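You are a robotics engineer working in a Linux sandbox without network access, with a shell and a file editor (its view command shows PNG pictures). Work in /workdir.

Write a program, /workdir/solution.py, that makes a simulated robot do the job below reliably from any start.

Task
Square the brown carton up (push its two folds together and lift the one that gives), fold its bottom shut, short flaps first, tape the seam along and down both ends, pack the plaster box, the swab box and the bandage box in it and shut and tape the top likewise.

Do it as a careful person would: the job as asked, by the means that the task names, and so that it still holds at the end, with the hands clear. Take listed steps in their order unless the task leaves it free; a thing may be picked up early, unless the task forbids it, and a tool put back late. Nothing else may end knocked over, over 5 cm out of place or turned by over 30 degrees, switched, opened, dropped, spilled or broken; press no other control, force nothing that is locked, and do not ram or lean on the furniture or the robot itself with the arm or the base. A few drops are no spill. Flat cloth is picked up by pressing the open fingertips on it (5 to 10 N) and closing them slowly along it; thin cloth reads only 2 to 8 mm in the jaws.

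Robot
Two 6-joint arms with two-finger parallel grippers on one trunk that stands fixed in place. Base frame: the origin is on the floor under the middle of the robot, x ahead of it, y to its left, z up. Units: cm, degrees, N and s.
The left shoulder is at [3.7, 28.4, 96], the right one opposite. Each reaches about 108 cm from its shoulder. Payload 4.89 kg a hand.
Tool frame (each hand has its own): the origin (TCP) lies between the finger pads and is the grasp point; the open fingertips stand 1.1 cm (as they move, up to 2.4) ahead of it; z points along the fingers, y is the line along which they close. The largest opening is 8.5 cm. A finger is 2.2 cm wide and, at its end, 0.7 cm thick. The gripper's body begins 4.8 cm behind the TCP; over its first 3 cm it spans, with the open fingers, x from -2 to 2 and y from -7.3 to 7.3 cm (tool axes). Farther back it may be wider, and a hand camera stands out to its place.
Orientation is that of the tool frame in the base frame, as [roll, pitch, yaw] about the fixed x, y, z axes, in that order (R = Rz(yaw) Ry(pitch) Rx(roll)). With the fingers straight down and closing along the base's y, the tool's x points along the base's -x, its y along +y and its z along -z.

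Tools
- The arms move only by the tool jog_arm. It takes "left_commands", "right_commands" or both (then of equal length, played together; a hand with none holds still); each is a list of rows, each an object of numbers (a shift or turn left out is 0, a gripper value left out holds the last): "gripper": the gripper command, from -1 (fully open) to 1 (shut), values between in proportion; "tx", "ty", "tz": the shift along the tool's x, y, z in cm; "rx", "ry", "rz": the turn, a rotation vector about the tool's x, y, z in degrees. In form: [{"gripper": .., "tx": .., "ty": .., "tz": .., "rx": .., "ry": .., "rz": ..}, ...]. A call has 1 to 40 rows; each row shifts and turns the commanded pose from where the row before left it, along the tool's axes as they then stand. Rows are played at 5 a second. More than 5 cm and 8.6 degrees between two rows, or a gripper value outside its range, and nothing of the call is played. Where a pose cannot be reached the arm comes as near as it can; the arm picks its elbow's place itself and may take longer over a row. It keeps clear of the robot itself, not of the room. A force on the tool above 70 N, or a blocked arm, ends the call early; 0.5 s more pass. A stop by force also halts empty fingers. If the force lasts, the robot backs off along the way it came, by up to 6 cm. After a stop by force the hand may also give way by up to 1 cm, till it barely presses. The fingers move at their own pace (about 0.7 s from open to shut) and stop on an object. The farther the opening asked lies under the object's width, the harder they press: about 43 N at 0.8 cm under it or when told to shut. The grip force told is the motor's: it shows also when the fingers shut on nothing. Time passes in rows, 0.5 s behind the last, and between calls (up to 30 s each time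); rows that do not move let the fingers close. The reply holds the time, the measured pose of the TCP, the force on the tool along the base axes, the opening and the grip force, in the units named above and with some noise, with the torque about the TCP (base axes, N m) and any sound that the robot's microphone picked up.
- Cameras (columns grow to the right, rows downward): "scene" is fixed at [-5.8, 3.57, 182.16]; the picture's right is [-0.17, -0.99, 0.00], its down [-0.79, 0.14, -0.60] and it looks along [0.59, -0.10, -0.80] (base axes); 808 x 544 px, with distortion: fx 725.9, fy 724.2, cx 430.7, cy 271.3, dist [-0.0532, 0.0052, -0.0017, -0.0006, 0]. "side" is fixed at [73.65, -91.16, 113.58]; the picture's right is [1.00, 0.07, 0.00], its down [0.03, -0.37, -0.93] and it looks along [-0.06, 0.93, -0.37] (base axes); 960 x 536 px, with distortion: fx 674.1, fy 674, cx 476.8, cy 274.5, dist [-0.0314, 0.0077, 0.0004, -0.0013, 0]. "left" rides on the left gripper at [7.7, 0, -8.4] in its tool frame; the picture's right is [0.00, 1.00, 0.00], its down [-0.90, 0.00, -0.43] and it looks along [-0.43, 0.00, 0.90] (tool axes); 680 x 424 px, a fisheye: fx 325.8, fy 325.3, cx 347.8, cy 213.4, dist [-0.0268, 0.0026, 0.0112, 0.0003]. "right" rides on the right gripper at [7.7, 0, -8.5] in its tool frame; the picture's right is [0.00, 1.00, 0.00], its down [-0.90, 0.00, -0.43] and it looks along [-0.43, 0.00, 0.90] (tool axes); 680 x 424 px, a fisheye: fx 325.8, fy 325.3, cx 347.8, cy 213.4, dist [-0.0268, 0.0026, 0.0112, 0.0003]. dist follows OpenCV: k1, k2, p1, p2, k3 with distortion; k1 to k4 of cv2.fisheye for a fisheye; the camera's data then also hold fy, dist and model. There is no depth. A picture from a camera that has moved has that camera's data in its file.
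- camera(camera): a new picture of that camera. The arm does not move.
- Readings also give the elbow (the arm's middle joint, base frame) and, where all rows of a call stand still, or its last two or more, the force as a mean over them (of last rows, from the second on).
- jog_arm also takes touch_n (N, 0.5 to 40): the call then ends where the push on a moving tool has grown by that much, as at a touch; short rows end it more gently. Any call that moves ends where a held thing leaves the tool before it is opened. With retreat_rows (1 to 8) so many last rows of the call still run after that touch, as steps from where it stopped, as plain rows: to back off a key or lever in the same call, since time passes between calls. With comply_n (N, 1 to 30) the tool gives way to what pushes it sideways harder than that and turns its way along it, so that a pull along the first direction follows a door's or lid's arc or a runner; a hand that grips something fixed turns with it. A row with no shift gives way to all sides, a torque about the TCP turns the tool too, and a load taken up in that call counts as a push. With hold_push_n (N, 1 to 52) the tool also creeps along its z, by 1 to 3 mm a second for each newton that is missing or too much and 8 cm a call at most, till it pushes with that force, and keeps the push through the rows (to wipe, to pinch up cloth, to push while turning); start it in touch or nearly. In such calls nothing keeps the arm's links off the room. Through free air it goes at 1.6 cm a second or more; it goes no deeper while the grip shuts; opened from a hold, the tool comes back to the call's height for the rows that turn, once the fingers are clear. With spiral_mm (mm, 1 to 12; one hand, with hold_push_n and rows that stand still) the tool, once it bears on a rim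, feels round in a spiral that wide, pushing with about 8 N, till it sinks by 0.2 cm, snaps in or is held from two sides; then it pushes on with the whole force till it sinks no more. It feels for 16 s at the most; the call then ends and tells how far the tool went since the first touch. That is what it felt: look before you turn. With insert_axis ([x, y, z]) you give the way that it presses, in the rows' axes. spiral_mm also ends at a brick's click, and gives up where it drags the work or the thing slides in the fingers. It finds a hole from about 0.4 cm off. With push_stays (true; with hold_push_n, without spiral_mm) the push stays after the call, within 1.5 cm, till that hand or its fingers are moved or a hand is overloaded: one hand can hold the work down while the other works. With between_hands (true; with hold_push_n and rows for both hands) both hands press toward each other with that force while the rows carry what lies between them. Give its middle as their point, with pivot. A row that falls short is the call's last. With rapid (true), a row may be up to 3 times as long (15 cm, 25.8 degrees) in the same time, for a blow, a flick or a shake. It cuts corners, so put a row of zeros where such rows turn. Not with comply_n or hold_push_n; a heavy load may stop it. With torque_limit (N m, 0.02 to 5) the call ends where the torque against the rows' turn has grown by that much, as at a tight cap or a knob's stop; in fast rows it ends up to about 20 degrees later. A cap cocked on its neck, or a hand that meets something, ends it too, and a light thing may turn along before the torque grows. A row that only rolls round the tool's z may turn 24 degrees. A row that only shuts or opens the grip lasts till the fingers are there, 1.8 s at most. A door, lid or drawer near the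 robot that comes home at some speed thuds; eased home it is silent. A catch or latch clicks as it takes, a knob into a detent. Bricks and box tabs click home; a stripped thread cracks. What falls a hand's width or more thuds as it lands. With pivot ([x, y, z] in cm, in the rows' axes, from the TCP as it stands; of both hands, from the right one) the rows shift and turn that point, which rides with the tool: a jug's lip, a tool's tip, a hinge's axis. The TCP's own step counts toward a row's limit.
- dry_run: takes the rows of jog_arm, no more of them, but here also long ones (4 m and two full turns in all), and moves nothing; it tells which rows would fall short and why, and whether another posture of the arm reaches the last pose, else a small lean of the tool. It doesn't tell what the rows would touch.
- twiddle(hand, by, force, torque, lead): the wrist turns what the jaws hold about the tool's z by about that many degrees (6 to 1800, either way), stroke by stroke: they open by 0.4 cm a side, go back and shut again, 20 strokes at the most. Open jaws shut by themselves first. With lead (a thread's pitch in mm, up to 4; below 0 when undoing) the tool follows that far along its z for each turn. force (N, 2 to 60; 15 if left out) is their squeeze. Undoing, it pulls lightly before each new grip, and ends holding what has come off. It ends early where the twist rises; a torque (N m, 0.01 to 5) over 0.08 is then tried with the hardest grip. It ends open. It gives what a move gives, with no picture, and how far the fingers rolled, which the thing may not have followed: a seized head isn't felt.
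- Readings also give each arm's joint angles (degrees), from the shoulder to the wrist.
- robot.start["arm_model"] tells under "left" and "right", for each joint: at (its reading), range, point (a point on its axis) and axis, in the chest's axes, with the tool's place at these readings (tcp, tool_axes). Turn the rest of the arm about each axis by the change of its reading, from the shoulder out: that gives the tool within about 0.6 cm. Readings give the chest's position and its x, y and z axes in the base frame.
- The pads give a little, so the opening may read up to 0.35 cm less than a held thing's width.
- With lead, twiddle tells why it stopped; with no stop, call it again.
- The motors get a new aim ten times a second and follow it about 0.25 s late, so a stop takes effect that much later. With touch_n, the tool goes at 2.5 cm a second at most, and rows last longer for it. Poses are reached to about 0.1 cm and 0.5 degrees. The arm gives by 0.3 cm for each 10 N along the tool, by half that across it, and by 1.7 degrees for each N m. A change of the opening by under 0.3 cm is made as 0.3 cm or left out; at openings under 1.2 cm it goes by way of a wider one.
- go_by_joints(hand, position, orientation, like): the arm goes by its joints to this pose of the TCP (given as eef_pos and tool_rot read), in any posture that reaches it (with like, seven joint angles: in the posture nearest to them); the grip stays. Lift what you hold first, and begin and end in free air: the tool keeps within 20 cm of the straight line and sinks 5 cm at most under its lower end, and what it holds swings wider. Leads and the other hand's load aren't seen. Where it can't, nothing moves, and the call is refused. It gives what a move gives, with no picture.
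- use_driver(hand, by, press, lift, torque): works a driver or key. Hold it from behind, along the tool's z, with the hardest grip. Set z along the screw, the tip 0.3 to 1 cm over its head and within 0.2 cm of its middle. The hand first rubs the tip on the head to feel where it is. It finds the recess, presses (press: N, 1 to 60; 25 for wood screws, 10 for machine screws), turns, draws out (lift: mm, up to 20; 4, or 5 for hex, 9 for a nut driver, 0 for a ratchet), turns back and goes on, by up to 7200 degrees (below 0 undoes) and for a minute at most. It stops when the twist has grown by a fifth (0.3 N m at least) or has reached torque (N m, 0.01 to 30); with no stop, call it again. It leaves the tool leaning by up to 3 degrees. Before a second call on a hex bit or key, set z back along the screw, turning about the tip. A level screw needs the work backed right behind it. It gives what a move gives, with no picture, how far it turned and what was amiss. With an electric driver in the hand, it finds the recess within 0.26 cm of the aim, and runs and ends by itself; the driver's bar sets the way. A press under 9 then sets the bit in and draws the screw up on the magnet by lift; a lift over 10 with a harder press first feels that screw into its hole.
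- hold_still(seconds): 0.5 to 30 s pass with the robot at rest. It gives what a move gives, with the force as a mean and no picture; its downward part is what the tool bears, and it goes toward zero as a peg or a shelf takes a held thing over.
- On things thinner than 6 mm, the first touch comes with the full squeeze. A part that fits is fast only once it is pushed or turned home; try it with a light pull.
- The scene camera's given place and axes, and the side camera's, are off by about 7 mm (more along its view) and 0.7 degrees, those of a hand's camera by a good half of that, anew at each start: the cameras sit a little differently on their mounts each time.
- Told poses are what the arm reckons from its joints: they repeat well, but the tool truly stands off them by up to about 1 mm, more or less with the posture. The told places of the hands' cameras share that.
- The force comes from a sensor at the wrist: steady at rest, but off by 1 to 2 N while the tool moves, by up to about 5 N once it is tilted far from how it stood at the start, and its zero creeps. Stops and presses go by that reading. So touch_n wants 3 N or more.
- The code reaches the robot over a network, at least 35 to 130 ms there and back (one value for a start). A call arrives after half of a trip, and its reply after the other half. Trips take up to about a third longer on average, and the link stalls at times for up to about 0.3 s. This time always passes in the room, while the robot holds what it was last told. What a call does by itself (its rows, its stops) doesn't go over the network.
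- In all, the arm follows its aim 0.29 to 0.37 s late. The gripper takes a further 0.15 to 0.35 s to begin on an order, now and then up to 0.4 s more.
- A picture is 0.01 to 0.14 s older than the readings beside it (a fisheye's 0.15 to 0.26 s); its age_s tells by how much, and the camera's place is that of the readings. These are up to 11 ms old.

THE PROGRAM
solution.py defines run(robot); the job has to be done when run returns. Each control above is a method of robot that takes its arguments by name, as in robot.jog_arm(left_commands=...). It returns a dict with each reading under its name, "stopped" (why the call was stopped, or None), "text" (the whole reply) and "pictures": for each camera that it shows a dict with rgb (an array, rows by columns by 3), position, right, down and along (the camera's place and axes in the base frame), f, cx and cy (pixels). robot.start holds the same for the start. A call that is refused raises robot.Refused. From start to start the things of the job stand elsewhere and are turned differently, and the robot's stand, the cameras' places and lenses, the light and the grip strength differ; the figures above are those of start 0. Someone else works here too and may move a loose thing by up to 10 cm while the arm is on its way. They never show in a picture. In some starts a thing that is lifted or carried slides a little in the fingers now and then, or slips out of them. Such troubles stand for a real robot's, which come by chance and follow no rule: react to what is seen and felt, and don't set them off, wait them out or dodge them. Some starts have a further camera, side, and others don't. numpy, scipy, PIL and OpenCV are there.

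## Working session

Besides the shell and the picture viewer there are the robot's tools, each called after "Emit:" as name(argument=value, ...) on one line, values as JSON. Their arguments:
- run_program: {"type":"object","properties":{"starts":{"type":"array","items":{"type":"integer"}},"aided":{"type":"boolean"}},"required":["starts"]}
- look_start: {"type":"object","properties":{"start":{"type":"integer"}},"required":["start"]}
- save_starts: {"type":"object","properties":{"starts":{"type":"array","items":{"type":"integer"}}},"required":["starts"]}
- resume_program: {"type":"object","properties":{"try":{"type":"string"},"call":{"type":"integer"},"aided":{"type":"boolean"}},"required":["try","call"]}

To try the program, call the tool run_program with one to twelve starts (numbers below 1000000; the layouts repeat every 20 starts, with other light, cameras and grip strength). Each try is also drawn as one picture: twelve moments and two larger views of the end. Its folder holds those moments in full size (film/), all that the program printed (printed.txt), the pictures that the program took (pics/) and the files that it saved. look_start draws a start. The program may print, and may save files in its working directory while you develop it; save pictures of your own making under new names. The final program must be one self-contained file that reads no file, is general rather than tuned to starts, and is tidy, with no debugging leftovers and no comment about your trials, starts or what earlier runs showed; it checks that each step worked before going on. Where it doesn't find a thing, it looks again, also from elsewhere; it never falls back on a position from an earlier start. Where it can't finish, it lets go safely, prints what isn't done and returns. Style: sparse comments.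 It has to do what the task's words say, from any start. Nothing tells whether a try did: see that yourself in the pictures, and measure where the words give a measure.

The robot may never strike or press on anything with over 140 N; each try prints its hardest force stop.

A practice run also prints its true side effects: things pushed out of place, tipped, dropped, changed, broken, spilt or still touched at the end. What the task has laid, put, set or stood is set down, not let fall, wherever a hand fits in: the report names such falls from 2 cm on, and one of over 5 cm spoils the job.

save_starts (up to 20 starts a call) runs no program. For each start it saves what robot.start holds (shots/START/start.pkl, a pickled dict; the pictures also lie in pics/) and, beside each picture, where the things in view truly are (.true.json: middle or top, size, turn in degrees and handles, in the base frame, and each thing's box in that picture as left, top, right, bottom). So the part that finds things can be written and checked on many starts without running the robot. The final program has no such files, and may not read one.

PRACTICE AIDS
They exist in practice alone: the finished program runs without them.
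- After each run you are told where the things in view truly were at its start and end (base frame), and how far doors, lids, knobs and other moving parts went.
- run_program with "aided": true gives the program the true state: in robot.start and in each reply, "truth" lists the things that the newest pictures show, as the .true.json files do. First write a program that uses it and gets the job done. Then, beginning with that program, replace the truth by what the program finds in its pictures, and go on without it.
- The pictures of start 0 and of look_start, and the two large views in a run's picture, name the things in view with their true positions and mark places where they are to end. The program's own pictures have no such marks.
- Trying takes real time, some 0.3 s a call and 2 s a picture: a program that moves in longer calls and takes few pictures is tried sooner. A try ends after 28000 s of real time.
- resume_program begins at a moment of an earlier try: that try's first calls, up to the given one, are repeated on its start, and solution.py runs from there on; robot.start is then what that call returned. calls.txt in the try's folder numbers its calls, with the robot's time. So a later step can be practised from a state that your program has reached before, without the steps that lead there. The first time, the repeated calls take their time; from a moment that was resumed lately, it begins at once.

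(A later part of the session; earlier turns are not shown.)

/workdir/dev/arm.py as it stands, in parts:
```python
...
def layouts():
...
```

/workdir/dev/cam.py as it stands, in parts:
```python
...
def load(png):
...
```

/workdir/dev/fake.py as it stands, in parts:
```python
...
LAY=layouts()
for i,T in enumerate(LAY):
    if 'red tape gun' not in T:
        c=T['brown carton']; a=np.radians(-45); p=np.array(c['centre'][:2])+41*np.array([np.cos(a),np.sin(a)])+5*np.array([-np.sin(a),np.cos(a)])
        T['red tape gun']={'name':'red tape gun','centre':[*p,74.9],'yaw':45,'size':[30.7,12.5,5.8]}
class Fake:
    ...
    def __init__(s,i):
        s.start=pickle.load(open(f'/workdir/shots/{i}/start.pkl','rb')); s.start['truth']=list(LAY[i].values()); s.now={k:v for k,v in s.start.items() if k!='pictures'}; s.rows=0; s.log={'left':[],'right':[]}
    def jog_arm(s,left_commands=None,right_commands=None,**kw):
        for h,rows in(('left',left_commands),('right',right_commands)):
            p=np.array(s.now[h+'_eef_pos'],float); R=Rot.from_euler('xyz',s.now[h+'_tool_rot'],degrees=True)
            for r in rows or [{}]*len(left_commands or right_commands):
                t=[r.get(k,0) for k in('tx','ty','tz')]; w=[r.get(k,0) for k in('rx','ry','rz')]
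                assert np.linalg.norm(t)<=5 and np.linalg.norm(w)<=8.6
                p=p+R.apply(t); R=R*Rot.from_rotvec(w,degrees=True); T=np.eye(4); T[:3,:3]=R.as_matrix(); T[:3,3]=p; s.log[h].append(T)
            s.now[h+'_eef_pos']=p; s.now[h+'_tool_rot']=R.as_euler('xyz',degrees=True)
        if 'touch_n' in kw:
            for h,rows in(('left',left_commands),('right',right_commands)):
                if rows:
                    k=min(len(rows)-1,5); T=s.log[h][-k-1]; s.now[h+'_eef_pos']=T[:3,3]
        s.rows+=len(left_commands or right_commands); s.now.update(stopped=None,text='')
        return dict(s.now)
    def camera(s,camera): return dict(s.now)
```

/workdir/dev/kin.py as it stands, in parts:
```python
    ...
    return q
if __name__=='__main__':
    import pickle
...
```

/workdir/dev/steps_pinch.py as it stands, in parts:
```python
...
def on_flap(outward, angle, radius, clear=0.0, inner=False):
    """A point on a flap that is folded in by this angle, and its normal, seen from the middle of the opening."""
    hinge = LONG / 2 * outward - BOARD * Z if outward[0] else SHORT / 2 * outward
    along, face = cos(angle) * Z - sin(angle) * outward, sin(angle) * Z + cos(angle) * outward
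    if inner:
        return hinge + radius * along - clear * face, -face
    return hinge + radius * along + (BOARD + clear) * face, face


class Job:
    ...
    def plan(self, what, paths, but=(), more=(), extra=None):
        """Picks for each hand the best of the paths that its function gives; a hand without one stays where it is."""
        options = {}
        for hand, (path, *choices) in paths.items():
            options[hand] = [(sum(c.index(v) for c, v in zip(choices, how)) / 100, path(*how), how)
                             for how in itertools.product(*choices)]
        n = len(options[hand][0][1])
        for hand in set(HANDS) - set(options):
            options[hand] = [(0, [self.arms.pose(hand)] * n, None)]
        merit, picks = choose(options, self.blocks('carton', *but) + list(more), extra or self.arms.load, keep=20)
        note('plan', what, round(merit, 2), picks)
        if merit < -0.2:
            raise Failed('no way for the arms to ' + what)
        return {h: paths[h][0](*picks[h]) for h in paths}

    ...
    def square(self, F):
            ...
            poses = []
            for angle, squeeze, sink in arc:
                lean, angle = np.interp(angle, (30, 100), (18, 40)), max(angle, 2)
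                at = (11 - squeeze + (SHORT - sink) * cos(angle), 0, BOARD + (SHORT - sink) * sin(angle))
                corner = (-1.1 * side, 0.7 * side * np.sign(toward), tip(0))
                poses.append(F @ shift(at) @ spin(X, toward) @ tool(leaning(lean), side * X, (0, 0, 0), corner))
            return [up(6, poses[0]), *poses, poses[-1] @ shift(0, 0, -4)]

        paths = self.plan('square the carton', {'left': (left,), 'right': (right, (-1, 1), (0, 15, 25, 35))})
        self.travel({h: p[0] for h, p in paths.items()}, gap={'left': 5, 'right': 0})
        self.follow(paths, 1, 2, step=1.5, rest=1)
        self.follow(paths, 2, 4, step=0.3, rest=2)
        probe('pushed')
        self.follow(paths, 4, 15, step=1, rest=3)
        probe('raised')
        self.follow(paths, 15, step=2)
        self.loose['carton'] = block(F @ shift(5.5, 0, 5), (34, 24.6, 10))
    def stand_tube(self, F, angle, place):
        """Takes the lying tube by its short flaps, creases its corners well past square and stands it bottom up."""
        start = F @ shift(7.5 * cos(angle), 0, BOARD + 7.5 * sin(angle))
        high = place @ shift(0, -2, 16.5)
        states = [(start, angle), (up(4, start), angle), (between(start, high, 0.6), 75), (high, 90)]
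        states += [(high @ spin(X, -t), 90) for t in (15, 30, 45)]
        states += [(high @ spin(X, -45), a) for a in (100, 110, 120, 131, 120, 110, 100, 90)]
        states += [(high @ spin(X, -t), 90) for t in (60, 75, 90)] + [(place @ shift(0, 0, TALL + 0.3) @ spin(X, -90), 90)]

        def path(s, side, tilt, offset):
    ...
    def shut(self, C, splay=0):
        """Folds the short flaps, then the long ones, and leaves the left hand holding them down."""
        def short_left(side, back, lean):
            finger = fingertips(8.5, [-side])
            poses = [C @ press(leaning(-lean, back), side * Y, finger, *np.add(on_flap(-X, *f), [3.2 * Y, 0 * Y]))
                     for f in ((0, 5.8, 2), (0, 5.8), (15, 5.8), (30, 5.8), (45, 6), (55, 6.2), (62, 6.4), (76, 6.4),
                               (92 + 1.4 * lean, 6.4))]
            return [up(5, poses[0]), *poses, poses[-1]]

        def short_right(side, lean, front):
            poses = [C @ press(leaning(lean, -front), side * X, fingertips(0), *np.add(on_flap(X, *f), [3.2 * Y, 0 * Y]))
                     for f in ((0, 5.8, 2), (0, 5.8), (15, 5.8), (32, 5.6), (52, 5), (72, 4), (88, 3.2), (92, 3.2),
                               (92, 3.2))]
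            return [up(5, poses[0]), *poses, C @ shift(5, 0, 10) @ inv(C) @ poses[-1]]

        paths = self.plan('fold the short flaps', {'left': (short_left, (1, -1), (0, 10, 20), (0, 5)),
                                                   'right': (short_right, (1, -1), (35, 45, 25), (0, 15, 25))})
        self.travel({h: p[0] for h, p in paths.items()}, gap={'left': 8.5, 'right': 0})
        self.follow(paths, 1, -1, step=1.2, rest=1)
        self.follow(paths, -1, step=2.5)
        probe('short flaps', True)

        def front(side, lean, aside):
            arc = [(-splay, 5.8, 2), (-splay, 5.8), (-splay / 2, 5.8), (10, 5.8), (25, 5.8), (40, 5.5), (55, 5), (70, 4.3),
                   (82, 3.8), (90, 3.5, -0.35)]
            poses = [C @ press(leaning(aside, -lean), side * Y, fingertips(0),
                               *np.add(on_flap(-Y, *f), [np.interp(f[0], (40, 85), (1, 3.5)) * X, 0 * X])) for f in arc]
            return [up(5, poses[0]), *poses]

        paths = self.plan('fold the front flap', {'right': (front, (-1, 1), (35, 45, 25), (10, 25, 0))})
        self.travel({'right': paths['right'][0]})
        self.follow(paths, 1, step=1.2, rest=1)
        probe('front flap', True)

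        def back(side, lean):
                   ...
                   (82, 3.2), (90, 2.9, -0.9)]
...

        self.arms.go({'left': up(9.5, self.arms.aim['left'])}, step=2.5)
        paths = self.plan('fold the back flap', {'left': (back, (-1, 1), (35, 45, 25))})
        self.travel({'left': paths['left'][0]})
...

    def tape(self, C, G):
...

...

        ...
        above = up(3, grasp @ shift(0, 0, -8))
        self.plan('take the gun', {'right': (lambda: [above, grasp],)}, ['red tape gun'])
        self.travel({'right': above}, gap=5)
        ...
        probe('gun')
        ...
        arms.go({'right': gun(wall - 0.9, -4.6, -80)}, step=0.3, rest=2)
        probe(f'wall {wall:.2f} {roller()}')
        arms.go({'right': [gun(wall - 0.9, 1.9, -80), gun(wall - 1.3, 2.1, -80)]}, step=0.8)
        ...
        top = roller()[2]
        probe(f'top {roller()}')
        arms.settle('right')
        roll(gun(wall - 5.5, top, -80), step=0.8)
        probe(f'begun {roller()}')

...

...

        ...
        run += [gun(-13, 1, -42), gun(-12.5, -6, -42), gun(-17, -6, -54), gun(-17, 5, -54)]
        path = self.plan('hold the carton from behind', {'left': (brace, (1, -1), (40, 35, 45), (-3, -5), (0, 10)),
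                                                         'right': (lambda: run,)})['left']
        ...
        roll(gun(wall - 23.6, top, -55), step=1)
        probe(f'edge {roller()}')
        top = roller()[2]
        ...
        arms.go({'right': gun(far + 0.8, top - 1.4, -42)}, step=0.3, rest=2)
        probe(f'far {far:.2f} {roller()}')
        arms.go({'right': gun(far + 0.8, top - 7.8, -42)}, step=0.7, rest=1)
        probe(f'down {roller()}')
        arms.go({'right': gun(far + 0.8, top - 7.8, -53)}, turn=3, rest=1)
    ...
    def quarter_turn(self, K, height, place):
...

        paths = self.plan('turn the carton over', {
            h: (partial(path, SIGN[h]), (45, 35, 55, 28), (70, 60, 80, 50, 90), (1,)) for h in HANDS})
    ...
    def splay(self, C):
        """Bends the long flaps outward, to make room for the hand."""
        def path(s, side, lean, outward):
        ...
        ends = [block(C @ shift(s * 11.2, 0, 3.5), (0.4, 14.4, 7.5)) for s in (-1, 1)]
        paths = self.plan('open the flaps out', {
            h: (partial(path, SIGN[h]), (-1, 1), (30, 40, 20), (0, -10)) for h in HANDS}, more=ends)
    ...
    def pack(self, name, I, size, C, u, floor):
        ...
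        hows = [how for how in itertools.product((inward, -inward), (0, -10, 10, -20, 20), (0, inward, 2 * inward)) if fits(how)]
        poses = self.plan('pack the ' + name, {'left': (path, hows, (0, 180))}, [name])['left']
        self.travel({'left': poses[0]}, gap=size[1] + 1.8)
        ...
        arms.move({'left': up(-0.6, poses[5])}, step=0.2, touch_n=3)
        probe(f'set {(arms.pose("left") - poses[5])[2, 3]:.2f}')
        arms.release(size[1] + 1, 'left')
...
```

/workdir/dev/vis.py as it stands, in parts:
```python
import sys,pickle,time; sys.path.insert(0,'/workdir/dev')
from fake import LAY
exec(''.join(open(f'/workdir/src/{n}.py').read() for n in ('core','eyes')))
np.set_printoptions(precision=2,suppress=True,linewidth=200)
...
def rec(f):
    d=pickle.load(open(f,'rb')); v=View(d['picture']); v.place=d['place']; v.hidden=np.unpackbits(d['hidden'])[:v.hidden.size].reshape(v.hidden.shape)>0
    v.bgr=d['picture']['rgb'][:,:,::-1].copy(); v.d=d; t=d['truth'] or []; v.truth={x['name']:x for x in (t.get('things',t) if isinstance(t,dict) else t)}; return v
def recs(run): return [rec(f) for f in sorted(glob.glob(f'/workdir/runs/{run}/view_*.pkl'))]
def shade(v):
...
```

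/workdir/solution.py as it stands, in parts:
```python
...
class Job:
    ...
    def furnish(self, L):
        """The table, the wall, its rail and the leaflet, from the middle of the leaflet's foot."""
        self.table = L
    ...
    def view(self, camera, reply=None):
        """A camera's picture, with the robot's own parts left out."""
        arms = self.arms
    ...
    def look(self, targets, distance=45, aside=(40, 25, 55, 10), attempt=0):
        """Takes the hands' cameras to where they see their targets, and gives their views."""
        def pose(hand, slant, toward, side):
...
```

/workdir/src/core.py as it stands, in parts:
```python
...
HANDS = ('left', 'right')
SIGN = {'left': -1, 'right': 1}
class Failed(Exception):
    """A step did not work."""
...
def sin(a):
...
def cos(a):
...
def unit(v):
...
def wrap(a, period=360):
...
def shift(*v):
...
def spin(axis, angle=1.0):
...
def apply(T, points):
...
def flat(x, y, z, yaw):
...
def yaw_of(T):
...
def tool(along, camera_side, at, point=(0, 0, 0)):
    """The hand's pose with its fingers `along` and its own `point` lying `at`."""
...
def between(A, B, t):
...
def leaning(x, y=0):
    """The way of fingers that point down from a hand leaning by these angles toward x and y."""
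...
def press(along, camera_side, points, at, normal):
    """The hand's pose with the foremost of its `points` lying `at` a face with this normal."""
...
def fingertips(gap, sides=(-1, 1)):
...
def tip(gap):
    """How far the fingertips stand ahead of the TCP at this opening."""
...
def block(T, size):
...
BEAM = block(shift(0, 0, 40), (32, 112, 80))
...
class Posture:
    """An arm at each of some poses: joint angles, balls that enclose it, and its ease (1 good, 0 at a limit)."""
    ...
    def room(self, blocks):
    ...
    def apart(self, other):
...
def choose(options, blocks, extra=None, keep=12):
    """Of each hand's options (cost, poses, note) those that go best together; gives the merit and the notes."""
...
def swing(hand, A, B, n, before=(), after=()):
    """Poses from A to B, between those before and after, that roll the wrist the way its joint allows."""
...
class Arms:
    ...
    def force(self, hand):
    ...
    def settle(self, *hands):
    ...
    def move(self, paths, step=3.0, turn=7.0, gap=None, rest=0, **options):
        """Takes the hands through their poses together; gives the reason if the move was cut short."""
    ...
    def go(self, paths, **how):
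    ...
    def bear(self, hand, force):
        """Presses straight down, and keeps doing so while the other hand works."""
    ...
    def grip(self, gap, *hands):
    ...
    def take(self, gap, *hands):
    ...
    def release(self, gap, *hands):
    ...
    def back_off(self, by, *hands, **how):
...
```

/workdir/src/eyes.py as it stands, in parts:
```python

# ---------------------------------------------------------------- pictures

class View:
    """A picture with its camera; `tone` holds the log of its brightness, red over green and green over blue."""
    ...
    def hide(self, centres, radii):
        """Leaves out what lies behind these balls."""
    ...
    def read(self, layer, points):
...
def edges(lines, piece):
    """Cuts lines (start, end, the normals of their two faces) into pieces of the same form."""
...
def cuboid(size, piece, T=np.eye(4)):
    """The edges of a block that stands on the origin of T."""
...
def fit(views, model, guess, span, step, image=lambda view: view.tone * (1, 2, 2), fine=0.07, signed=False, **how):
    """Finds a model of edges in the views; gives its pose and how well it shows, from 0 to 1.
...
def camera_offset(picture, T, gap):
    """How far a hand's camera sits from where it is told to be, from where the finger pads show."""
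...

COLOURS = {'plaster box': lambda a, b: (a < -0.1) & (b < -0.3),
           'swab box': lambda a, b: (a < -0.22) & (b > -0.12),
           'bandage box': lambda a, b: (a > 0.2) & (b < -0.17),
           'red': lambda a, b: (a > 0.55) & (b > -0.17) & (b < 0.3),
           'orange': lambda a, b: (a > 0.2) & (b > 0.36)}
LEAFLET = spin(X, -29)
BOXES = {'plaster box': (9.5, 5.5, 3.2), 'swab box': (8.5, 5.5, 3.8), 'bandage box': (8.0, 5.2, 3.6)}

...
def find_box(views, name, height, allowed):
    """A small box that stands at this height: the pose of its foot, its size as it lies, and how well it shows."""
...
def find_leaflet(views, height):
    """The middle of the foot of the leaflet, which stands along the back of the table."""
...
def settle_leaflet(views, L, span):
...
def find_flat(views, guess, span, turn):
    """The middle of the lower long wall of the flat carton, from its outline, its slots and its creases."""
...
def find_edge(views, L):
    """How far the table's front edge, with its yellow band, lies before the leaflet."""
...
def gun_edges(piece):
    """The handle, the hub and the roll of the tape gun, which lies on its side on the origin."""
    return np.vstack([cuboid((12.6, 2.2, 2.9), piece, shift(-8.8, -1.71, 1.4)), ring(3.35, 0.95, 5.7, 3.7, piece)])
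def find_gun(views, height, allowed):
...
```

```bash
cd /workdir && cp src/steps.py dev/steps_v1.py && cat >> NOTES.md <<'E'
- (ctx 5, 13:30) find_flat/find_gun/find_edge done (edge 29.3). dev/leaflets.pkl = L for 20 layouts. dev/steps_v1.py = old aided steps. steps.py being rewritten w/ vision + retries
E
cat > src/steps.py <<'E'


# ---------------------------------------------------------------- the job

ROLLER = shift(14.2, -5.05, 2.9)
HELD = inv(ROLLER) @ tool((sin(30), 0, -cos(30)), -X, (-6, -1.71, 3.1))
GUN_BALLS = np.array([(0, 0, 1.5, 1.6), (0, 0, -1.5, 1.6), (-4, 3, 0, 3), (-10.75, 6, 0, 5.4),
                      (-19, 3.3, 0, 2.2), (-23, 3.3, 0, 2.2), (-27.5, 3.3, 0, 2.2)])
GUN_BALLS[:, :3] = apply(inv(HELD), GUN_BALLS[:, :3])
GUN = 'tape gun'


def up(by, T):
    return shift(0, 0, by) @ T


def on_flap(outward, angle, radius, clear=0.0, inner=False):
    """A point on a flap that is folded in by this angle, and its normal, seen from the middle of the opening."""
    hinge = LONG / 2 * outward - BOARD * Z if outward[0] else SHORT / 2 * outward
    along, face = cos(angle) * Z - sin(angle) * outward, sin(angle) * Z + cos(angle) * outward
    if inner:
        return hinge + radius * along - clear * face, -face
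    return hinge + radius * along + (BOARD + clear) * face, face


def alike(A, B, period=360):
    return norm((A - B)[:2, 3]) < 1.2 and abs(wrap(yaw_of(A) - yaw_of(B), period)) < 6


class Job:
    def __init__(self, robot):
        self.arms = Arms(robot)
        self.fixed = [BEAM]
        self.loose = {}
        self.places = {}
        self.offset = {}
        self.touched = False

    # ------------------------------------------------------------ planning and looking

    def furnish(self, L):
        """The table, the wall, its rail and the leaflet, from the middle of the leaflet's foot."""
        self.table = L
        self.fixed = [BEAM, block(L @ shift(0, -5, -36), (160, 50, 72)), block(L @ shift(0, 30, 50), (300, 20, 300)),
                      block(L @ shift(20, 16, 31), (100, 8, 3)), block(L @ LEAFLET @ shift(0, 2, 15), (43, 4, 31))]

    def enter(self, name, T, size, middle=(0, 0)):
        self.places[name] = T
        self.loose[name] = block(T @ shift(*middle, size[2] / 2), size)

    def stand(self, stance, T):
        """Notes how and where the carton stands; T lies on the table under the middle of its walls."""
        size, middle, height = STANCES[stance]
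        self.stance, self.middle, self.mouth = stance, up(height, T), up(height + DEEP / 2, T)
        self.enter('carton', T, size, middle)

    def level(self, T):
        return up(self.table[2, 3] - T[2, 3], T)

    def on_table(self, point):
        u, v, _ = apply(inv(self.table), point)
        return abs(u) < 65 and -35 < v < 18

    def blocks(self, *but):
        return self.fixed + [b for name, b in self.loose.items() if name not in but]

    def plan(self, what, paths, but=('carton',), more=()):
        """Picks for each hand the best of the paths that its function gives; a hand without one stays where it is."""
        options = {}
        for hand, (path, *choices) in paths.items():
            options[hand] = [(sum(c.index(v) for c, v in zip(choices, how)) / 100, path(*how), how)
                             for how in itertools.product(*choices)]
        n = len(options[hand][0][1])
        for hand in set(HANDS) - set(options):
            options[hand] = [(0, [self.arms.pose(hand)] * n, None)]
        merit, picks = choose(options, self.blocks(*but) + list(more), self.arms.load, keep=20)
        note('plan', what, round(merit, 2), picks)
        if merit < -0.2:
            raise Failed('no way for the arms to ' + what)
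        return {h: paths[h][0](*picks[h]) for h in paths}

    def travel(self, goals, **how):
        self.arms.travel(goals, self.blocks(), **how)

    def follow(self, paths, first, last=None, **how):
        self.arms.go({h: p[first:last] for h, p in paths.items()}, **how)

    def view(self, camera, reply=None):
        """A camera's picture, with the robot's own parts left out."""
        arms = self.arms
        reply = reply or arms.robot.camera(camera=camera)
        arms.last.update(reply)
        picture = reply['pictures'][camera]
        if camera in HANDS and self.offset.get(camera, (0, 0))[1] < 0.5 and arms.gap(camera) > 8:
            found = camera_offset(picture, arms.pose(camera), arms.gap(camera))
            self.offset[camera] = max(found, self.offset.get(camera, found), key=lambda f: f[1])
        view = View(picture, self.offset[camera][0] if camera in self.offset else (0, 0, 0))
        for hand in HANDS:
            y, z = arms.gap(hand) / 2, tip(arms.gap(hand))
            fingers = [(0, s * (y + a), z - b, r) for s in (-1, 1)
                       for a, b, r in ((0.4, 0.8, 1.4), (0.6, 2.3, 1.5), (0.9, 4, 1.9), (1.2, 6, 2.5))]
            posture = Posture(hand, [arms.pose(hand)], (fingers, *arms.load[hand]))
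            view.hide(posture.centres[0], posture.radii)
        record(camera, reply, view)
        return view

    def look(self, targets, distance=42, slants=(35, 25, 45, 15), attempt=0):
        """Takes the hands' cameras to where they see their targets, and gives their views."""
        def pose(hand, slant, toward, side):
            ray = self.table[:3, :3] @ leaning(SIGN[hand] * slant, -toward)
            side = (self.table @ spin(Z, SIGN[hand] * side))[:3, :3] @ -Y
            return [tool(ray, side, targets[hand] - (distance + 4 * attempt) * ray) @ spin(Y, 14) @ shift(-7.7, 0, 8.45)]

        towards = ((15, 25, 5), (35, 30, 40), (0, 5, -5))[attempt % 3]
        paths = self.plan('look', {h: (partial(pose, h), slants, towards, (0, 45, -45, 90, -90)) for h in targets}, but=())
        self.travel({h: p[0] for h, p in paths.items()}, gap=8.5)
        return [self.view(h) for h in targets]

    def survey(self):
        """Finds the table by its leaflet, and the things on it."""
        arms = self.arms
        views = [self.view(camera, arms.robot.start) for camera in arms.robot.start['pictures']]
        for attempt in range(3):
            L, score = find_leaflet(views, TABLE)
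            report('leaflet', L, score)
            if score > 0.35:
                break
            arms.go({h: shift(-6, -8 * SIGN[h], 6) @ arms.aim[h] for h in HANDS}, rest=1)
            views = [self.view(camera) for camera in arms.robot.start['pictures']]
        else:
            raise Failed('cannot make out the table')
        self.furnish(L)
        views = self.look({h: apply(L, (SIGN[h] * 30, -16, 0)) for h in HANDS}, 45, (5, 15, -5))
        self.furnish(settle_leaflet(views, L, 3)[0])
        self.edge = find_edge(views, self.table)
        report('leaflet', self.table, self.edge)
        for name, side in ((GUN, 1), *[(name, -1) for name in BOXES]):
            self.places[name] = self.table @ shift(side * 32, -12, 0)
            self.spot(name, views)
        self.stand('flat', self.table @ shift(-6, -15, 0))

    def spot(self, name, views):
        """Finds the gun or a small box on the table; gives its pose and its size, or nothing."""
        if name == GUN:
            (T, score), size = find_gun(views, self.table[2, 3], self.on_table), (30.7, 12.5, 5.8)
        else:
            T, size, score = find_box(views, name, self.table[2, 3], self.on_table)
        report(name, T, score)
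        if score > 0.55:
            self.enter(name, T, size)
            return T, size

    def see(self, *stances, hands=HANDS):
        """Finds the carton in one of these stances."""
        for attempt in range(3):
            views = self.look({h: up(3, self.middle)[:3, 3] for h in hands}, attempt=attempt)
            if self.recognise(views + [self.view(h) for h in HANDS if h not in hands], *stances):
                return
        raise Failed('cannot make out the carton')

    def recognise(self, views, *stances):
        found = [(*find_carton(views, stance, self.level(self.middle)), stance) for stance in stances]
        T, angle, score, stance = max(found, key=lambda f: f[2])
        report('carton', T, [(f[3], round(f[2], 2)) for f in found], stance, angle)
        if score > 0.3:
            self.stand(stance, T)
            self.angle = angle
        return score > 0.3

    def reach(self, name, hand, paths):
        """Takes a hand over a thing, and makes sure that it is still there; gives the hand's path and the thing's size."""
        before = None
        for attempt in range(5):
            places = {hand: up(3, self.places[name])[:3, 3]}
            found = self.spot(name, self.look(places, 32 + 3 * attempt, (10, 0, 20, -10), 0 if before else attempt))
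            if not found:
                continue
            poses = paths(*found)
            self.travel({hand: poses[0]})
            if before and alike(before[0], found[0], 180):
                return poses, found[1]
            before, again = found, self.spot(name, [self.view(hand)])
            if again and alike(again[0], found[0], 180):
                return poses, found[1]
        raise Failed('cannot find the ' + name)

    # ------------------------------------------------------------ squaring

    def square(self):
        self.see('flat')
        for attempt in range(5):
            self.raise_walls(attempt)
            self.see('tube', 'flat')
            if abs(self.angle - 90) < 9:
                return
        raise Failed('the carton does not stay square')

    def raise_walls(self, attempt):
        """Pushes the carton's folds together, lifts the right one and creases the corners well past square."""
        start = min(self.angle, 80)
        arc = [(start, -1.5, 0), (start, 0, 0)] + [step for step in (
            (0, 0.8, 0), (8, 0.8, 0), (15, 0.7, 0), (25, 0.4, 0), (35, 0.2, 0), (47, 0.2, 0), (60, 0.2, 0), (70, 0.1, 0),
            (80, 0, 0.05), (88, 0, 0.25)) if step[0] >= start]

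        def left():
            poses = []
            for angle, squeeze, _ in arc:
                lean = np.interp(angle, (50, 86), (8, 24))
                at = (-11 + min(squeeze, 0) - np.interp(angle, (50, 86), (0, 0.25)), 0, max(BOARD, 2.2 * sin(lean) + 0.05))
                poses.append(F @ tool(leaning(-lean), -X, at, (-1.1, 0, tip(5))))
            return [up(6, poses[0]), *poses]

        def right(side, toward):
            poses = []
            for angle, squeeze, sink in arc:
                lean, angle = np.interp(angle, (30, 100), (18, 40)), max(angle, 2)
                at = (11 - squeeze + (SHORT - sink) * cos(angle), 0, BOARD + (SHORT - sink) * sin(angle))
                corner = (-1.1 * side, 0.7 * side * np.sign(toward), tip(0))
                poses.append(F @ shift(at) @ spin(X, toward) @ tool(leaning(lean), side * X, (0, 0, 0), corner))
            return [up(6, poses[0]), *poses]

        def on_top(angle, slide=0.0, clear=-0.3):
            at = np.array([SHORT * cos(angle) + slide - 1, 0, 2 * BOARD + SHORT * sin(angle) + clear])
            return F @ press(leaning(-25), -X, fingertips(5), at, Z)

        arms, F = self.arms, self.places['carton']
        choices = {'left': (left,), 'right': (right, (-1, 1), (0, 15, 25, 35))}
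        paths = self.plan('square the carton', choices)
        self.travel({h: p[0] for h, p in paths.items()}, gap={'left': 5, 'right': 0})
        if self.stance == 'flat' and not attempt:
            views = [self.view(h) for h in HANDS]
            probe('hover')
        if not self.touched:
            self.feel_table(paths['left'][1])
            F = self.level(F)
            paths = self.plan('square the carton', choices)
        self.follow(paths, 1, 2, step=1.5, rest=1)
        self.follow(paths, 2, 4, step=0.3, rest=2)
        probe('pushed')
        self.follow(paths, 4, step=1, rest=1)
        probe('raised')
        arms.go({'left': [shift(-F[:3, 0]) @ arms.aim['left'], on_top(88, -15, 2), on_top(88, 0, 2)]}, step=2.5)
        arms.go({'left': on_top(88)}, step=0.6, rest=2)
        arms.go({'left': [on_top(a) for a in (95, 102, 110, 118)]}, step=0.7, rest=1)
        probe('118')
        arms.back_off(6, 'right')
        arms.go({'left': [on_top(126), on_top(133)]}, step=0.7, rest=22)
        probe('peak', True)
        arms.go({'left': [on_top(a, 0, 0) for a in (125, 115, 105)] + [on_top(95, 0, 0.6), on_top(90, 0, 4)]}, step=1.2)
        self.stand('tube', F)

    def feel_table(self, T):
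        """Takes the table's height from a touch of the left hand near the pose T."""
        arms = self.arms
        T = shift(self.places['carton'][:3, 0] * -0.5) @ T
        arms.go({'left': up(1.5, T)}, step=2, rest=1)
        if not arms.move({'left': up(-2, T)}, step=0.15, touch_n=4):
            raise Failed('cannot feel the table')
        height = apply(arms.pose('left'), fingertips(5))[:, 2].min()
        note('table', round(height, 2), 'seen', round(self.table[2, 3], 2), arms.force('left'))
        arms.go({'left': up(2, T)}, step=2)
        self.furnish(up(height - self.table[2, 3], self.table))
        self.touched = True

    # ------------------------------------------------------------ turning

    def turn(self, stance):
        """Tips the carton away by a quarter turn, into this stance at the working place."""
        before = self.stance
        for _ in range(3):
            self.quarter_turn(stance)
            self.see(stance, before)
            if self.stance == stance:
                return
        raise Failed('the carton does not turn over')

    def quarter_turn(self, stance):
        arms, K = self.arms, self.middle
        end = up(STANCES[stance][2] + 0.1, self.place)
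        top = max(K[2, 3], end[2, 3]) + 4
        states = [K] + [up(top - T[2, 3], T) @ spin(X, -90 * t)
                        for t in np.linspace(0, 1, 7) for T in [between(K, end, t)]] + [end @ spin(X, -90)]

        def path(s, frames, lean, start, roll):
            along = -s * sin(lean) * X + cos(lean) * (sin(start) * Y - cos(start) * Z)
            side = cos(roll) * s * X + sin(roll) * unit(np.cross(along, X))
            grasp = [press(along, side, fingertips(5 if s < 0 else 0), s * (LONG / 2 + BOARD + clear) * X, s * X)
                     for clear in (2.5, 0)]
            return [up(4, frames[0] @ grasp[0]), frames[0] @ grasp[0], *[T @ grasp[1] for T in frames], frames[-1] @ grasp[0],
                    up(4, frames[-1] @ grasp[0])]

        level = [flat(*T[:3, 3], yaw_of(T)) for T in states]
        paths = self.plan('turn the carton over', {
            'left': (partial(path, -1, states), (45, 35, 55), (55, 45, 65, 35), (0,)),
            'right': (partial(path, 1, level), (38, 45, 32), (20, 35, 0, 50, -15), (25, -25, 100, -100))})
        self.travel({h: p[0] for h, p in paths.items()}, gap={'left': 5, 'right': 0})
        self.follow(paths, 1, 2, step=2)
        free = {h: arms.force(h) for h in HANDS}
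        self.follow(paths, 2, 3, step=1, rest=1)
        squeeze = 0
        for _ in range(8):
            push = np.mean([SIGN[h] * (arms.force(h) - free[h]) @ K[:3, 0] for h in HANDS])
            if push > 7:
                break
            squeeze += np.clip((10 - push) / 45, 0.08, 0.25)
            arms.go({h: shift(-SIGN[h] * squeeze * K[:3, 0]) @ p[2] for h, p in paths.items()}, rest=2)
        note('push', round(squeeze, 2), round(push, 1))
        for h, p in paths.items():
            p[2:-2] = [shift(-SIGN[h] * squeeze * T[:3, 0]) @ pose for T, pose in zip(states, p[2:-2])]
        self.follow(paths, 3, -3, step=2, turn=5)
        self.follow(paths, -3, -2, step=1.2, rest=1)
        probe('turned')
        self.follow(paths, -2, step=1.5)
        self.stand(stance, self.place)

    # ------------------------------------------------------------ folding

    def shut(self, stance):
        """Folds the short flaps, then the long ones, and leaves the left hand holding them down."""
        arms, C, splay = self.arms, self.mouth, 20 * (self.stance == 'splayed')

        def short_left(side, back):
            finger = fingertips(8.5, [-side])
            poses = [C @ press(leaning(0, back), side * Y, finger, *np.add(on_flap(-X, *f), [3.2 * Y, 0 * Y]))
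                     for f in ((0, 5.8, 2), (0, 5.8), (15, 5.8), (30, 5.8), (45, 6), (55, 6.2), (62, 6.4), (76, 6.4),
                               (103, 6.1))]
            return [up(5, poses[0]), *poses, poses[-1]]

        def short_right(side, lean, front):
            poses = [C @ press(leaning(lean, -front), side * X, fingertips(0), *np.add(on_flap(X, *f), [3.2 * Y, 0 * Y]))
                     for f in ((0, 5.8, 2), (0, 5.8), (15, 5.8), (32, 5.6), (52, 5), (72, 4), (88, 3.2), (92, 3.2),
                               (92, 3.2))]
            return [up(5, poses[0]), *poses, C @ shift(5, 0, 10) @ inv(C) @ poses[-1]]

        paths = self.plan('fold the short flaps', {'left': (short_left, (1, -1), (0, 10, 20)),
                                                   'right': (short_right, (1, -1), (35, 45, 25), (0, 15, 25))})
        self.travel({h: p[0] for h, p in paths.items()}, gap={'left': 8.5, 'right': 0})
        self.follow(paths, 1, -1, step=1.2, rest=1)
        self.follow(paths, -1, step=2.5)
        probe('short flaps', True)

        def front(side, lean, aside):
            hand = leaning(aside, -lean), side * Y
            edge = [C @ press(*hand, [(0, y, tip(0)) for y in (-0.7, 0.7)], on_flap(-Y, angle, FLAP - sink)[0] + X - ahead * Y, Z)
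                    for angle, sink, ahead in ((0, 0.1, 2.5 + splay / 7), (2, 0.1, 0), (6, 0.4, 0), (15, 0.4, 0), (25, 0.4, 0),
                                               (35, 0.3, 0), (45, 0.2, 0))]
            face = [C @ press(*hand, fingertips(0), *np.add(on_flap(-Y, *f), [u * X, 0 * X]))
                    for u, *f in ((1.5, 58, 5.8), (2.5, 70, 4.8), (3.5, 82, 4), (3.5, 90, 3.5, -1.0))]
            return [up(5, edge[0]), *edge, *face]

        paths = self.plan('fold the front flap', {'right': (front, (-1, 1), (35, 45), (10, 25, 0))})
        self.travel({'right': paths['right'][0]})
        self.follow(paths, 1, step=1.0, rest=1)
        probe('front flap', True)

        def back(side, lean):
            arc = [(-splay, 6.6, 2), (-splay, 6.6), (-splay / 2, 6.7), (10, 6.7), (25, 6.4), (40, 5.9), (55, 5.2), (70, 4.2),
                   (82, 3.3), (90, 2.9, -0.9)]
            poses = [C @ press(leaning(-lean), side * X, fingertips(8.5, [-side]),
                               *np.add(on_flap(Y, *f), [np.interp(f[0], (40, 82), (-2, -4.5)) * X, 0 * X])) for f in arc]
            return [up(5, poses[0]), *poses]

        arms.go({'left': up(9.5, arms.aim['left'])}, step=2.5)
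        paths = self.plan('fold the back flap', {'left': (back, (-1, 1), (35, 45, 25))})
        self.travel({'left': paths['left'][0]})
        self.follow(paths, 1, step=1, rest=1)
        arms.back_off(7, 'right')
        arms.bear('left', 20)
        probe('shut')
        self.stand(stance, self.places['carton'])
        self.see(stance, hands=['right'])

    def splay(self):
        """Bends the long flaps outward, to make room for the hand."""
        C = self.mouth

        def path(s, side, lean, outward):
            arc = [(0, 5.8, 2.5), (0, 5.8), (-15, 5.8), (-25, 5.8), (-35, 5.8), (-42, 5.8), (-25, 5.8, 0.5), (-10, 5.8, 1)]
            poses = [C @ press(leaning(s * lean, -s * outward), side * s * X, fingertips(0), *on_flap(-s * Y, *f, inner=True))
                     for f in arc]
            return [up(4, poses[0]), *poses, up(5, poses[-1])]

        ends = [block(C @ shift(s * 11.2, 0, 3.5), (0.4, 14.4, 7.5)) for s in (-1, 1)]
        paths = self.plan('open the flaps out', {
            h: (partial(path, SIGN[h]), (-1, 1), (30, 40, 20), (0, -10)) for h in HANDS}, more=ends)
        self.travel({h: p[0] for h, p in paths.items()}, gap=0)
        self.follow(paths, 1, 7, step=1.2, rest=4)
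        self.follow(paths, 7, step=2)
        self.stand('splayed', self.places['carton'])
        self.see('splayed')

    # ------------------------------------------------------------ taping

    def gun(self, u, z, angle):
        """The right hand's pose with the gun's roller at this place in the plane of the seam."""
        return self.mouth @ shift(u, 0, z) @ spin(X, 90) @ spin(Z, angle) @ HELD

    def take_gun(self):
        def paths(G, _):
            grasp = G @ ROLLER @ HELD
            return self.plan('take the gun', {'right': (lambda: [up(3, grasp @ shift(0, 0, -8)), grasp],)}, [GUN])['right']

        arms = self.arms
        (above, grasp), _ = self.reach(GUN, 'right', paths)
        arms.grip(5.5, 'right')
        arms.go({'right': grasp}, step=2, rest=1)
        arms.take(0, 'right')
        if not 1.7 < arms.gap('right') < 2.7:
            raise Failed('missed the gun')
        self.places.setdefault('rest', grasp @ inv(ROLLER @ HELD))
        del self.loose[GUN]
        arms.settle('right')
        arms.go({'right': up(5, grasp)})
        arms.load['right'] = (GUN_BALLS,)
        probe('gun', cams=['right'])

    def put_gun_back(self):
        arms, G = self.arms, self.places['rest']
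        grasp = G @ ROLLER @ HELD
        self.travel({'right': up(5, grasp)})
        arms.go({'right': up(0.1, grasp)}, step=1.2, rest=1)
        probe('gun down')
        arms.release(5.5, 'right')
        self.enter(GUN, G, (30.7, 12.5, 5.8))
        arms.settle('right')
        arms.go({'right': up(3, grasp @ shift(0, 0, -8))})

    def tape(self):
        self.take_gun()
        self.lay_tape()
        self.put_gun_back()
        self.arms.settle('left')
        self.arms.go({'left': up(6, self.arms.aim['left'])})
        self.see(self.stance)

    def lay_tape(self):
        """Runs the gun up the right end, along the seam and down the left end, and pulls the tape off."""
        arms, C, gun = self.arms, self.mouth, self.gun

        def roller():
            return apply(inv(C), (arms.pose('right') @ inv(HELD))[:3, 3])

        def roll(goal, **how):
            axis = -between(arms.aim['right'], np.reshape(goal, (-1, 4, 4))[-1], 0.5)[2, :3]
            arms.go({'right': goal}, hold_push_n=11, insert_axis=axis.tolist(), **how)

        self.travel({'right': gun(15.5, -4.6, -80)})
        probe('gun ready', cams=['right', 'left'])
        arms.move({'right': gun(10.5, -4.6, -80)}, step=0.4, touch_n=3)
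        wall = roller()[0]
        arms.go({'right': gun(wall - 1.25, -4.6, -80)}, step=0.3, rest=2)
        probe(f'wall {wall:.2f} {roller()}')
        arms.go({'right': [gun(wall - 1.25, 1.8, -80), gun(wall - 1.5, 2, -80)]}, step=0.8)
        roll(arms.aim['right'], rest=6, push_stays=True)
        top = roller()[2]
        probe(f'top {roller()}')
        arms.settle('right')
        roll(gun(wall - 5.5, top, -80), step=0.8, push_stays=True)
        probe(f'begun {roller()}')

        lifted = up(4, arms.pose('left'))

        def brace(way, u, aside):
            T = C @ press(leaning(*way), spin(Z, aside)[:3, 1], fingertips(8.5), np.array([u, 5.8, BOARD - 0.4]), Z)
            return [lifted, *swing('left', lifted, up(4, T), 4), *[T] * 9]

        run = [gun(7, 1.6, -80)] * 5 + [gun(u, 1.6, -65 - u) for u in (4, 0, -4, -8, -11)]
        run += [gun(-13, 1, -39), gun(-12.5, -5.5, -39), gun(-17, -5.5, -48), gun(-17, 5, -48)]
        ways = [(-30, 35), (-30, 40), (-15, 40), (-15, 45), (0, 40), (0, 45), (-30, 30), (15, 40), (15, 30)]
        path = self.plan('hold the carton from behind', {'left': (brace, ways, (-7, -5, -2), (30, 15, 0, -15)),
                                                         'right': (lambda: run,)})['left']
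        arms.settle('left')
        arms.go({'left': path[:5]})
        arms.go({'left': path[5]}, step=1.2, rest=1)
        arms.bear('left', 20)
        probe('braced')
        arms.settle('right')
        roll([arms.aim['right']] * 2 + [gun(wall - 23.6, top, -55)], step=0.8)
        probe(f'edge {roller()}')
        top = roller()[2]
        arms.settle('right')
        arms.go({'right': [gun(wall - 24, top + 0.3, -39), gun(wall - 25.6, top, -39), gun(wall - 25.6, top - 1.4, -39)]},
                step=0.8, turn=5)
        arms.move({'right': gun(wall - 22, top - 1.4, -39)}, step=0.3, touch_n=3)
        far = roller()[0]
        arms.go({'right': gun(far + 1.1, top - 1.4, -39)}, step=0.3, rest=2)
        probe(f'far {far:.2f} {roller()}')
        arms.go({'right': gun(far + 1.1, top - 7, -39)}, step=0.7, rest=1)
        probe(f'down {roller()}')
        arms.go({'right': [gun(far + 0.4, top - 7, -48), gun(far - 4.5, top - 7, -48), gun(far - 4.5, top + 4, -48)]}, step=2)
        probe('away')

    # ------------------------------------------------------------ packing

    def pack(self, name, u, floor):
        """Sets a small box lengthwise into the carton."""
        arms, C = self.arms, self.mouth
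        outline = np.array([(9.8, 0, -8.5), (9.8, 0, -12), (-5.6, 0, -8.5), (-5.6, 0, -12.5), (-3.8, 0, -16), (3.8, 0, -16)])

        def paths(I, size):
            goal = C @ shift(u, 0, floor)

            def grasp(side, lean, offset):
                return press(leaning(lean), side * X, fingertips(size[1]), np.array([offset, 0, 1.2]), Z)

            def fits(how):
                points = apply(inv(C) @ goal @ grasp(*how), outline)
                return np.abs(points[points[:, 2] < FLAP + 1, 0]).max(initial=0) < LONG / 2 - 0.9

            def path(how, flip):
                source, T = I @ spin(Z, flip) @ grasp(*how), goal @ grasp(*how)
                over = up(FLAP + 3 - floor, T)
                return [up(7, source), source, up(over[2, 3] - source[2, 3], source), over, up(1, T), T]

            inward = -np.sign(u)
            hows = list(filter(fits, itertools.product((inward, -inward), (0, -10, 10, -20, 20), (0, inward, 2 * inward))))
            return self.plan('pack the ' + name, {'left': (path, hows, (0, 180))}, [name, 'carton'])['left']

        poses, size = self.reach(name, 'left', paths)
        arms.grip(size[1] + 1.8, 'left')
        arms.go({'left': poses[1]}, step=2, rest=1)
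        arms.take(size[1] - 0.9, 'left')
        probe('gripped')
        if arms.gap('left') < size[1] - 0.6:
            raise Failed('missed the ' + name)
        del self.loose[name]
        arms.go({'left': poses[2]})
        self.travel({'left': poses[3]})
        arms.go({'left': poses[4]}, step=2, rest=1)
        probe('inside')
        arms.move({'left': up(-0.6, poses[5])}, step=0.2, touch_n=3)
        probe(f'set {(arms.pose("left") - poses[5])[2, 3]:.2f}')
        arms.release(size[1] + 1, 'left')
        arms.go({'left': poses[3]}, step=2.5)
        self.recognise([self.view(h) for h in HANDS], 'splayed')
        return size[2]

    def choose_place(self):
        self.place = self.table @ flat(DEV.get('du', -5), 9.2 - self.edge, 0, DEV.get('dyaw', 0))

    def work(self):
        self.survey()
        self.square()
        self.choose_place()
        self.turn('standing')
        self.shut('capped')
        self.tape()
        self.turn('lying')
        self.turn('open')
        self.splay()
        floor = BOARD - DEEP
        height = self.pack('plaster box', -5, floor)
        self.pack('swab box', 5.2, floor)
        self.pack('bandage box', -5, floor + height)
        self.see('splayed')
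        self.shut('shut')
        self.tape()
E
python3 - <<'E'
s=open('/workdir/src/eyes.py').read()
s=s.replace('''LEAFLET = spin(X, -29)
''','''TABLE, LEAFLET = 72, spin(X, -29)
LONG, SHORT, DEEP, FLAP, BOARD = 22.0, 15.0, 9.6, 7.5, 0.35

# The carton's bulk, how far the middle of that lies from the middle of its walls, and how high the latter is.
STANCES = {'flat': ((37, 24.6, 1.3), (7.5, 0), 0.6),
           'tube': ((22.7, 24.6, 15.7), (0, 0), 7.85),
           'standing': ((22.7, 15.7, 24.6), (0, 0), 12.3),
           'capped': ((22.7, 15.7, 17.45), (0, 0), 12.3),
           'lying': ((22.7, 17.45, 15.7), (0, -3.575), 7.85),
           'open': ((22.7, 15.7, 17.45), (0, 0), 5.15),
           'splayed': ((22.7, 22, 17.45), (0, 0), 5.15),
           'shut': ((22.7, 15.7, 10.3), (0, 0), 5.15)}
''')
s+='''

def find_carton(views, stance, guess):
    """The carton near a guess: its pose, the angle between its walls and how well it shows."""
    size, middle, _ = STANCES[stance]
    if stance == 'flat':
        F, score = find_flat(views, guess, 14, 30)
        return F, 0, score if score > 0.55 else 0
    model = cuboid(size, 3, shift(*middle, 0))
    if stance == 'splayed':
        walls = cuboid(STANCES['shut'][0], 3)
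        flaps = [[(-11, s * 7.7, 10), (-11, s * 9.9, 17.1), (11, s * 9.9, 17.1), (11, s * 7.7, 10)] for s in (-1, 1)]
        flaps += [[(s * 11.2, -7.3, 10), (s * 11.2, -7.3, 17.1), (s * 11.2, 7.3, 17.1), (s * 11.2, 7.3, 10)] for s in (-1, 1)]
        model = np.vstack([walls[walls[:, :2, 2].min(1) < 10], edges([(*f[k:k + 2], Z, Z) for f in flaps for k in range(3)], 3)])
    if stance != 'tube':
        T, score = fit(views, model, guess, (11, 11, 24), (1, 1, 3), keep=12)
        return T, 90, score

    def sheared(places):
        D = np.array([guess @ flat(x, y, 0, yaw) for x, y, yaw, _ in places])
        D[:, :3, 2] = D[:, :3, 0] * sin(places[:, 3:] + 15) + Z * cos(places[:, 3:] + 15)
        return D

    T, score = fit(views, model, guess, (4, 4, 9, 48), (1, 1, 3, 4), motion=sheared, keep=12)
    return flat(*T[:3, 3], yaw_of(T)), np.degrees(np.arctan2(T[2, 2], T[:3, 2] @ T[:3, 0])), score
'''
open('/workdir/src/eyes.py','w').write(s)
E
cat > src/dev.py <<'E'


np.set_printoptions(precision=2, suppress=True, linewidth=200)
DEV = {'truth': {}}


def note(*a):
    with open('log.txt', 'a') as f:
        print(*a, file=f)


def truth(rep):
    t = rep.get('truth') or []
    return {x['name']: x for x in (t.get('things', t) if isinstance(t, dict) else t)}


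def state(T):
    return ' '.join(sorted(f"{n[13:].replace(' flap', '').replace(' bottom', 'B').replace(' top', 'T').replace(' wall', 'W')}={t['now']:.0f}"
                           for n, t in T.items() if 'now' in t and abs(t['now']) > 1.5 and n[13:] not in ('back wall', 'left wall')))


def walls(T, yaw):
    names = ('brown carton left wall', 'brown carton right wall')
    if all(n in T for n in names):
        a, b = (np.array(T[n]['centre']) for n in names)
        return flat(*(a + b) / 2, yaw + wrap(np.degrees(np.arctan2(*(b - a)[1::-1])) - yaw, 180))


def probe(what, look=False, cams=()):
    job = DEV['job']; a = job.arms; W = inv(job.places['carton']); R = W[:3, :3]
    note(f"[{what}] t={a.last['time']}", a.last.get('stopped') or '', ' '.join(a.heard[DEV.get('nh', 0):]),
         *[f"| {h[0]} {apply(W, a.pose(h)[:3, 3])} F {np.round(R @ a.force(h), 1)} g {a.gap(h)}" for h in HANDS]); DEV['nh'] = len(a.heard)
    if 'truth' not in a.robot.start: return
    T = {}
    for c in list(cams) or (['right'] if look else []):
        T.update(truth(job.view(c).reply))
    if T:
        K = walls(T, yaw_of(job.places['carton']))
        note('    STATE', state(T), *(['walls', (W @ K)[:3, 3], round(yaw_of(W @ K), 1)] if K is not None else []))
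        if 'red tape gun' in T and 'right' in a.holding:
            G = a.pose('right') @ inv(ROLLER @ HELD) @ shift(0, 0, 2.9)
            note('    gun in hand', apply(inv(G), T['red tape gun']['centre']), T['red tape gun']['tilt'])


def report(name, T, score, stance=None, angle=None):
    S, more = DEV['truth'], ''
    name = 'red tape gun' if name == GUN else name
    if T is None:
        return note('SEE', name, 'none')
    if name == 'carton':
        K = walls(S, yaw_of(T))
        if stance in ('flat', 'tube') and 'brown carton' in S:
            K = flat(*S['brown carton']['centre'], S['brown carton']['yaw'])
        more = f'{stance} {angle:.0f} ' + state(S)
    else:
        K = flat(*S[name]['centre'], S[name]['yaw']) if name in S else None
    error = f'err {(inv(K) @ T)[:2, 3]} {wrap(yaw_of(inv(K) @ T), 180):.1f}' if K is not None else ''
    job = DEV['job']; D = inv(job.table) @ T if hasattr(job, 'table') else T
    note('SEE', f"#{DEV.get('rec')}", name, f'at {D[:2, 3].round(1)} {yaw_of(D):.0f}', error, score if isinstance(score, list) else round(score, 2), more)


def record(camera, reply, view):
    import pickle
    view.reply = reply
    k = DEV['rec'] = DEV.get('rec', -1) + 1
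    T = truth(reply)
    for n in ('red tape gun', 'brown carton', *BOXES):
        if n in T and n in DEV['truth'] and norm(np.subtract(T[n]['centre'], DEV['truth'][n]['centre'])) > 1:
            note('    moved', n, np.subtract(T[n]['centre'], DEV['truth'][n]['centre']), 'tilt', T[n].get('tilt'), 't', reply.get('time'))
    if reply.get('time', 0) > DEV.get('seen', 0) + 1.5:
        DEV['truth'] = {n: t for n, t in DEV['truth'].items() if 'now' not in t}
    DEV['seen'] = reply.get('time', 0)
    DEV['truth'].update(T)
    picture = dict(reply['pictures'][camera]); picture['rgb'] = cv2.imencode('.png', picture['rgb'])[1]
    job = DEV['job']
    pickle.dump({'camera': camera, 'picture': picture, 'place': view.place, 'hidden': np.packbits(view.hidden), 'time': reply.get('time'),
                 'truth': reply.get('truth'), 'poses': {h: job.arms.pose(h) for h in HANDS},
                 'job': {k: v for k, v in vars(job).items() if k != 'arms'}}, open(f'view_{k:03d}.pkl', 'wb'))
E
cat > src/t1.py <<'E'


def run(robot):
    job = DEV['job'] = Job(robot)
    try:
        job.work()
        print('done', job.arms.last['time'])
    except Failed as e:
        probe('failed', cams=['scene', 'left', 'right'])
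        note('FAILED', e)
        print('FAILED', job.arms.last['time'], job.stance, e)
E
cat > dev/sim.py <<'E'
"""kinematic dry run: python3 dev/sim.py [layouts]; env P='du=.. dyaw=..', WHY='plan name'"""
import sys,os,itertools; sys.path.insert(0,'/workdir/dev')
from fake import *
src=''.join(open(f'/workdir/src/{n}.py').read() for n in ('core','eyes','steps','dev'))
g={}; exec(compile(src,'sol','exec'),g); globals().update({k:v for k,v in g.items() if not k.startswith('__')})
g['probe']=g['report']=lambda *a,**k:{}
DEV.update({k:float(v) for k,v in (p.split('=') for p in os.environ.get('P','').split())})
LS=pickle.load(open('/workdir/dev/leaflets.pkl','rb'))
GUNS={4:(31,-12.3,95),5:(33,-10,101),6:(32.3,-4.8,83),8:(31,-9.2,81),9:(32.5,-3.9,86),12:(32,-7,80),14:(33,-12,100),15:(32,-6,76),19:(33,-10,90)}
class Dry(Job):
    def view(s,*a): return None
    def survey(s):
        s.furnish(LS[s.i]); s.edge=29.3; s.touched=True; L=s.table
        s.look({h: apply(L, (SIGN[h] * 30, -16, 0)) for h in HANDS}, 45, (5, 15, -5))
        for n in (GUN,*BOXES): s.spot(n,None)
        c=LAY[s.i]['brown carton']; s.stand('flat',flat(*c['centre'][:2],72,c['yaw']))
    def spot(s,name,views):
        t=LAY[s.i]['red tape gun' if name==GUN else name]; T=flat(*t['centre'][:2],72,t['yaw'])
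        if name==GUN and s.i in GUNS: u,v,a=GUNS[s.i]; T=s.table@flat(u,v,0,a)
        s.enter(name,T,t['size']); return T,t['size']
    def recognise(s,views,*st): s.angle=0 if s.stance=='flat' else 90; return True
    def taped(s,*a): return True
    def packed(s,*a): return True
    def plan(self,what,paths,but=('carton',),more=()):
        if os.environ.get('WHY','~') in what:
            blocks=self.blocks(*but)+list(more)
            names=['beam','table','wall','rail','leaflet']+[n for n in self.loose if n not in but]+['more']*len(more)
            for hand,(path,*ch) in paths.items():
                R=[]
                for how in itertools.product(*ch):
                    p=Posture(hand,path(*how),self.arms.load[hand]); R.append((p.merit(blocks),how,p))
                m,how,p=max(R,key=lambda r:r[0])
                k=p.ease.argmin(); rooms=[p.room([b]) for b in blocks]; j=int(np.argmin([r.min() for r in rooms]))
                print(f'   {what} {hand} merit {m:.2f} {how} ease {p.ease[k]:.2f}@{k}/{len(p.ease)} q={p.q[k].round().astype(int)} room {rooms[j].min():.1f} {names[j]}@{rooms[j].argmin()}')
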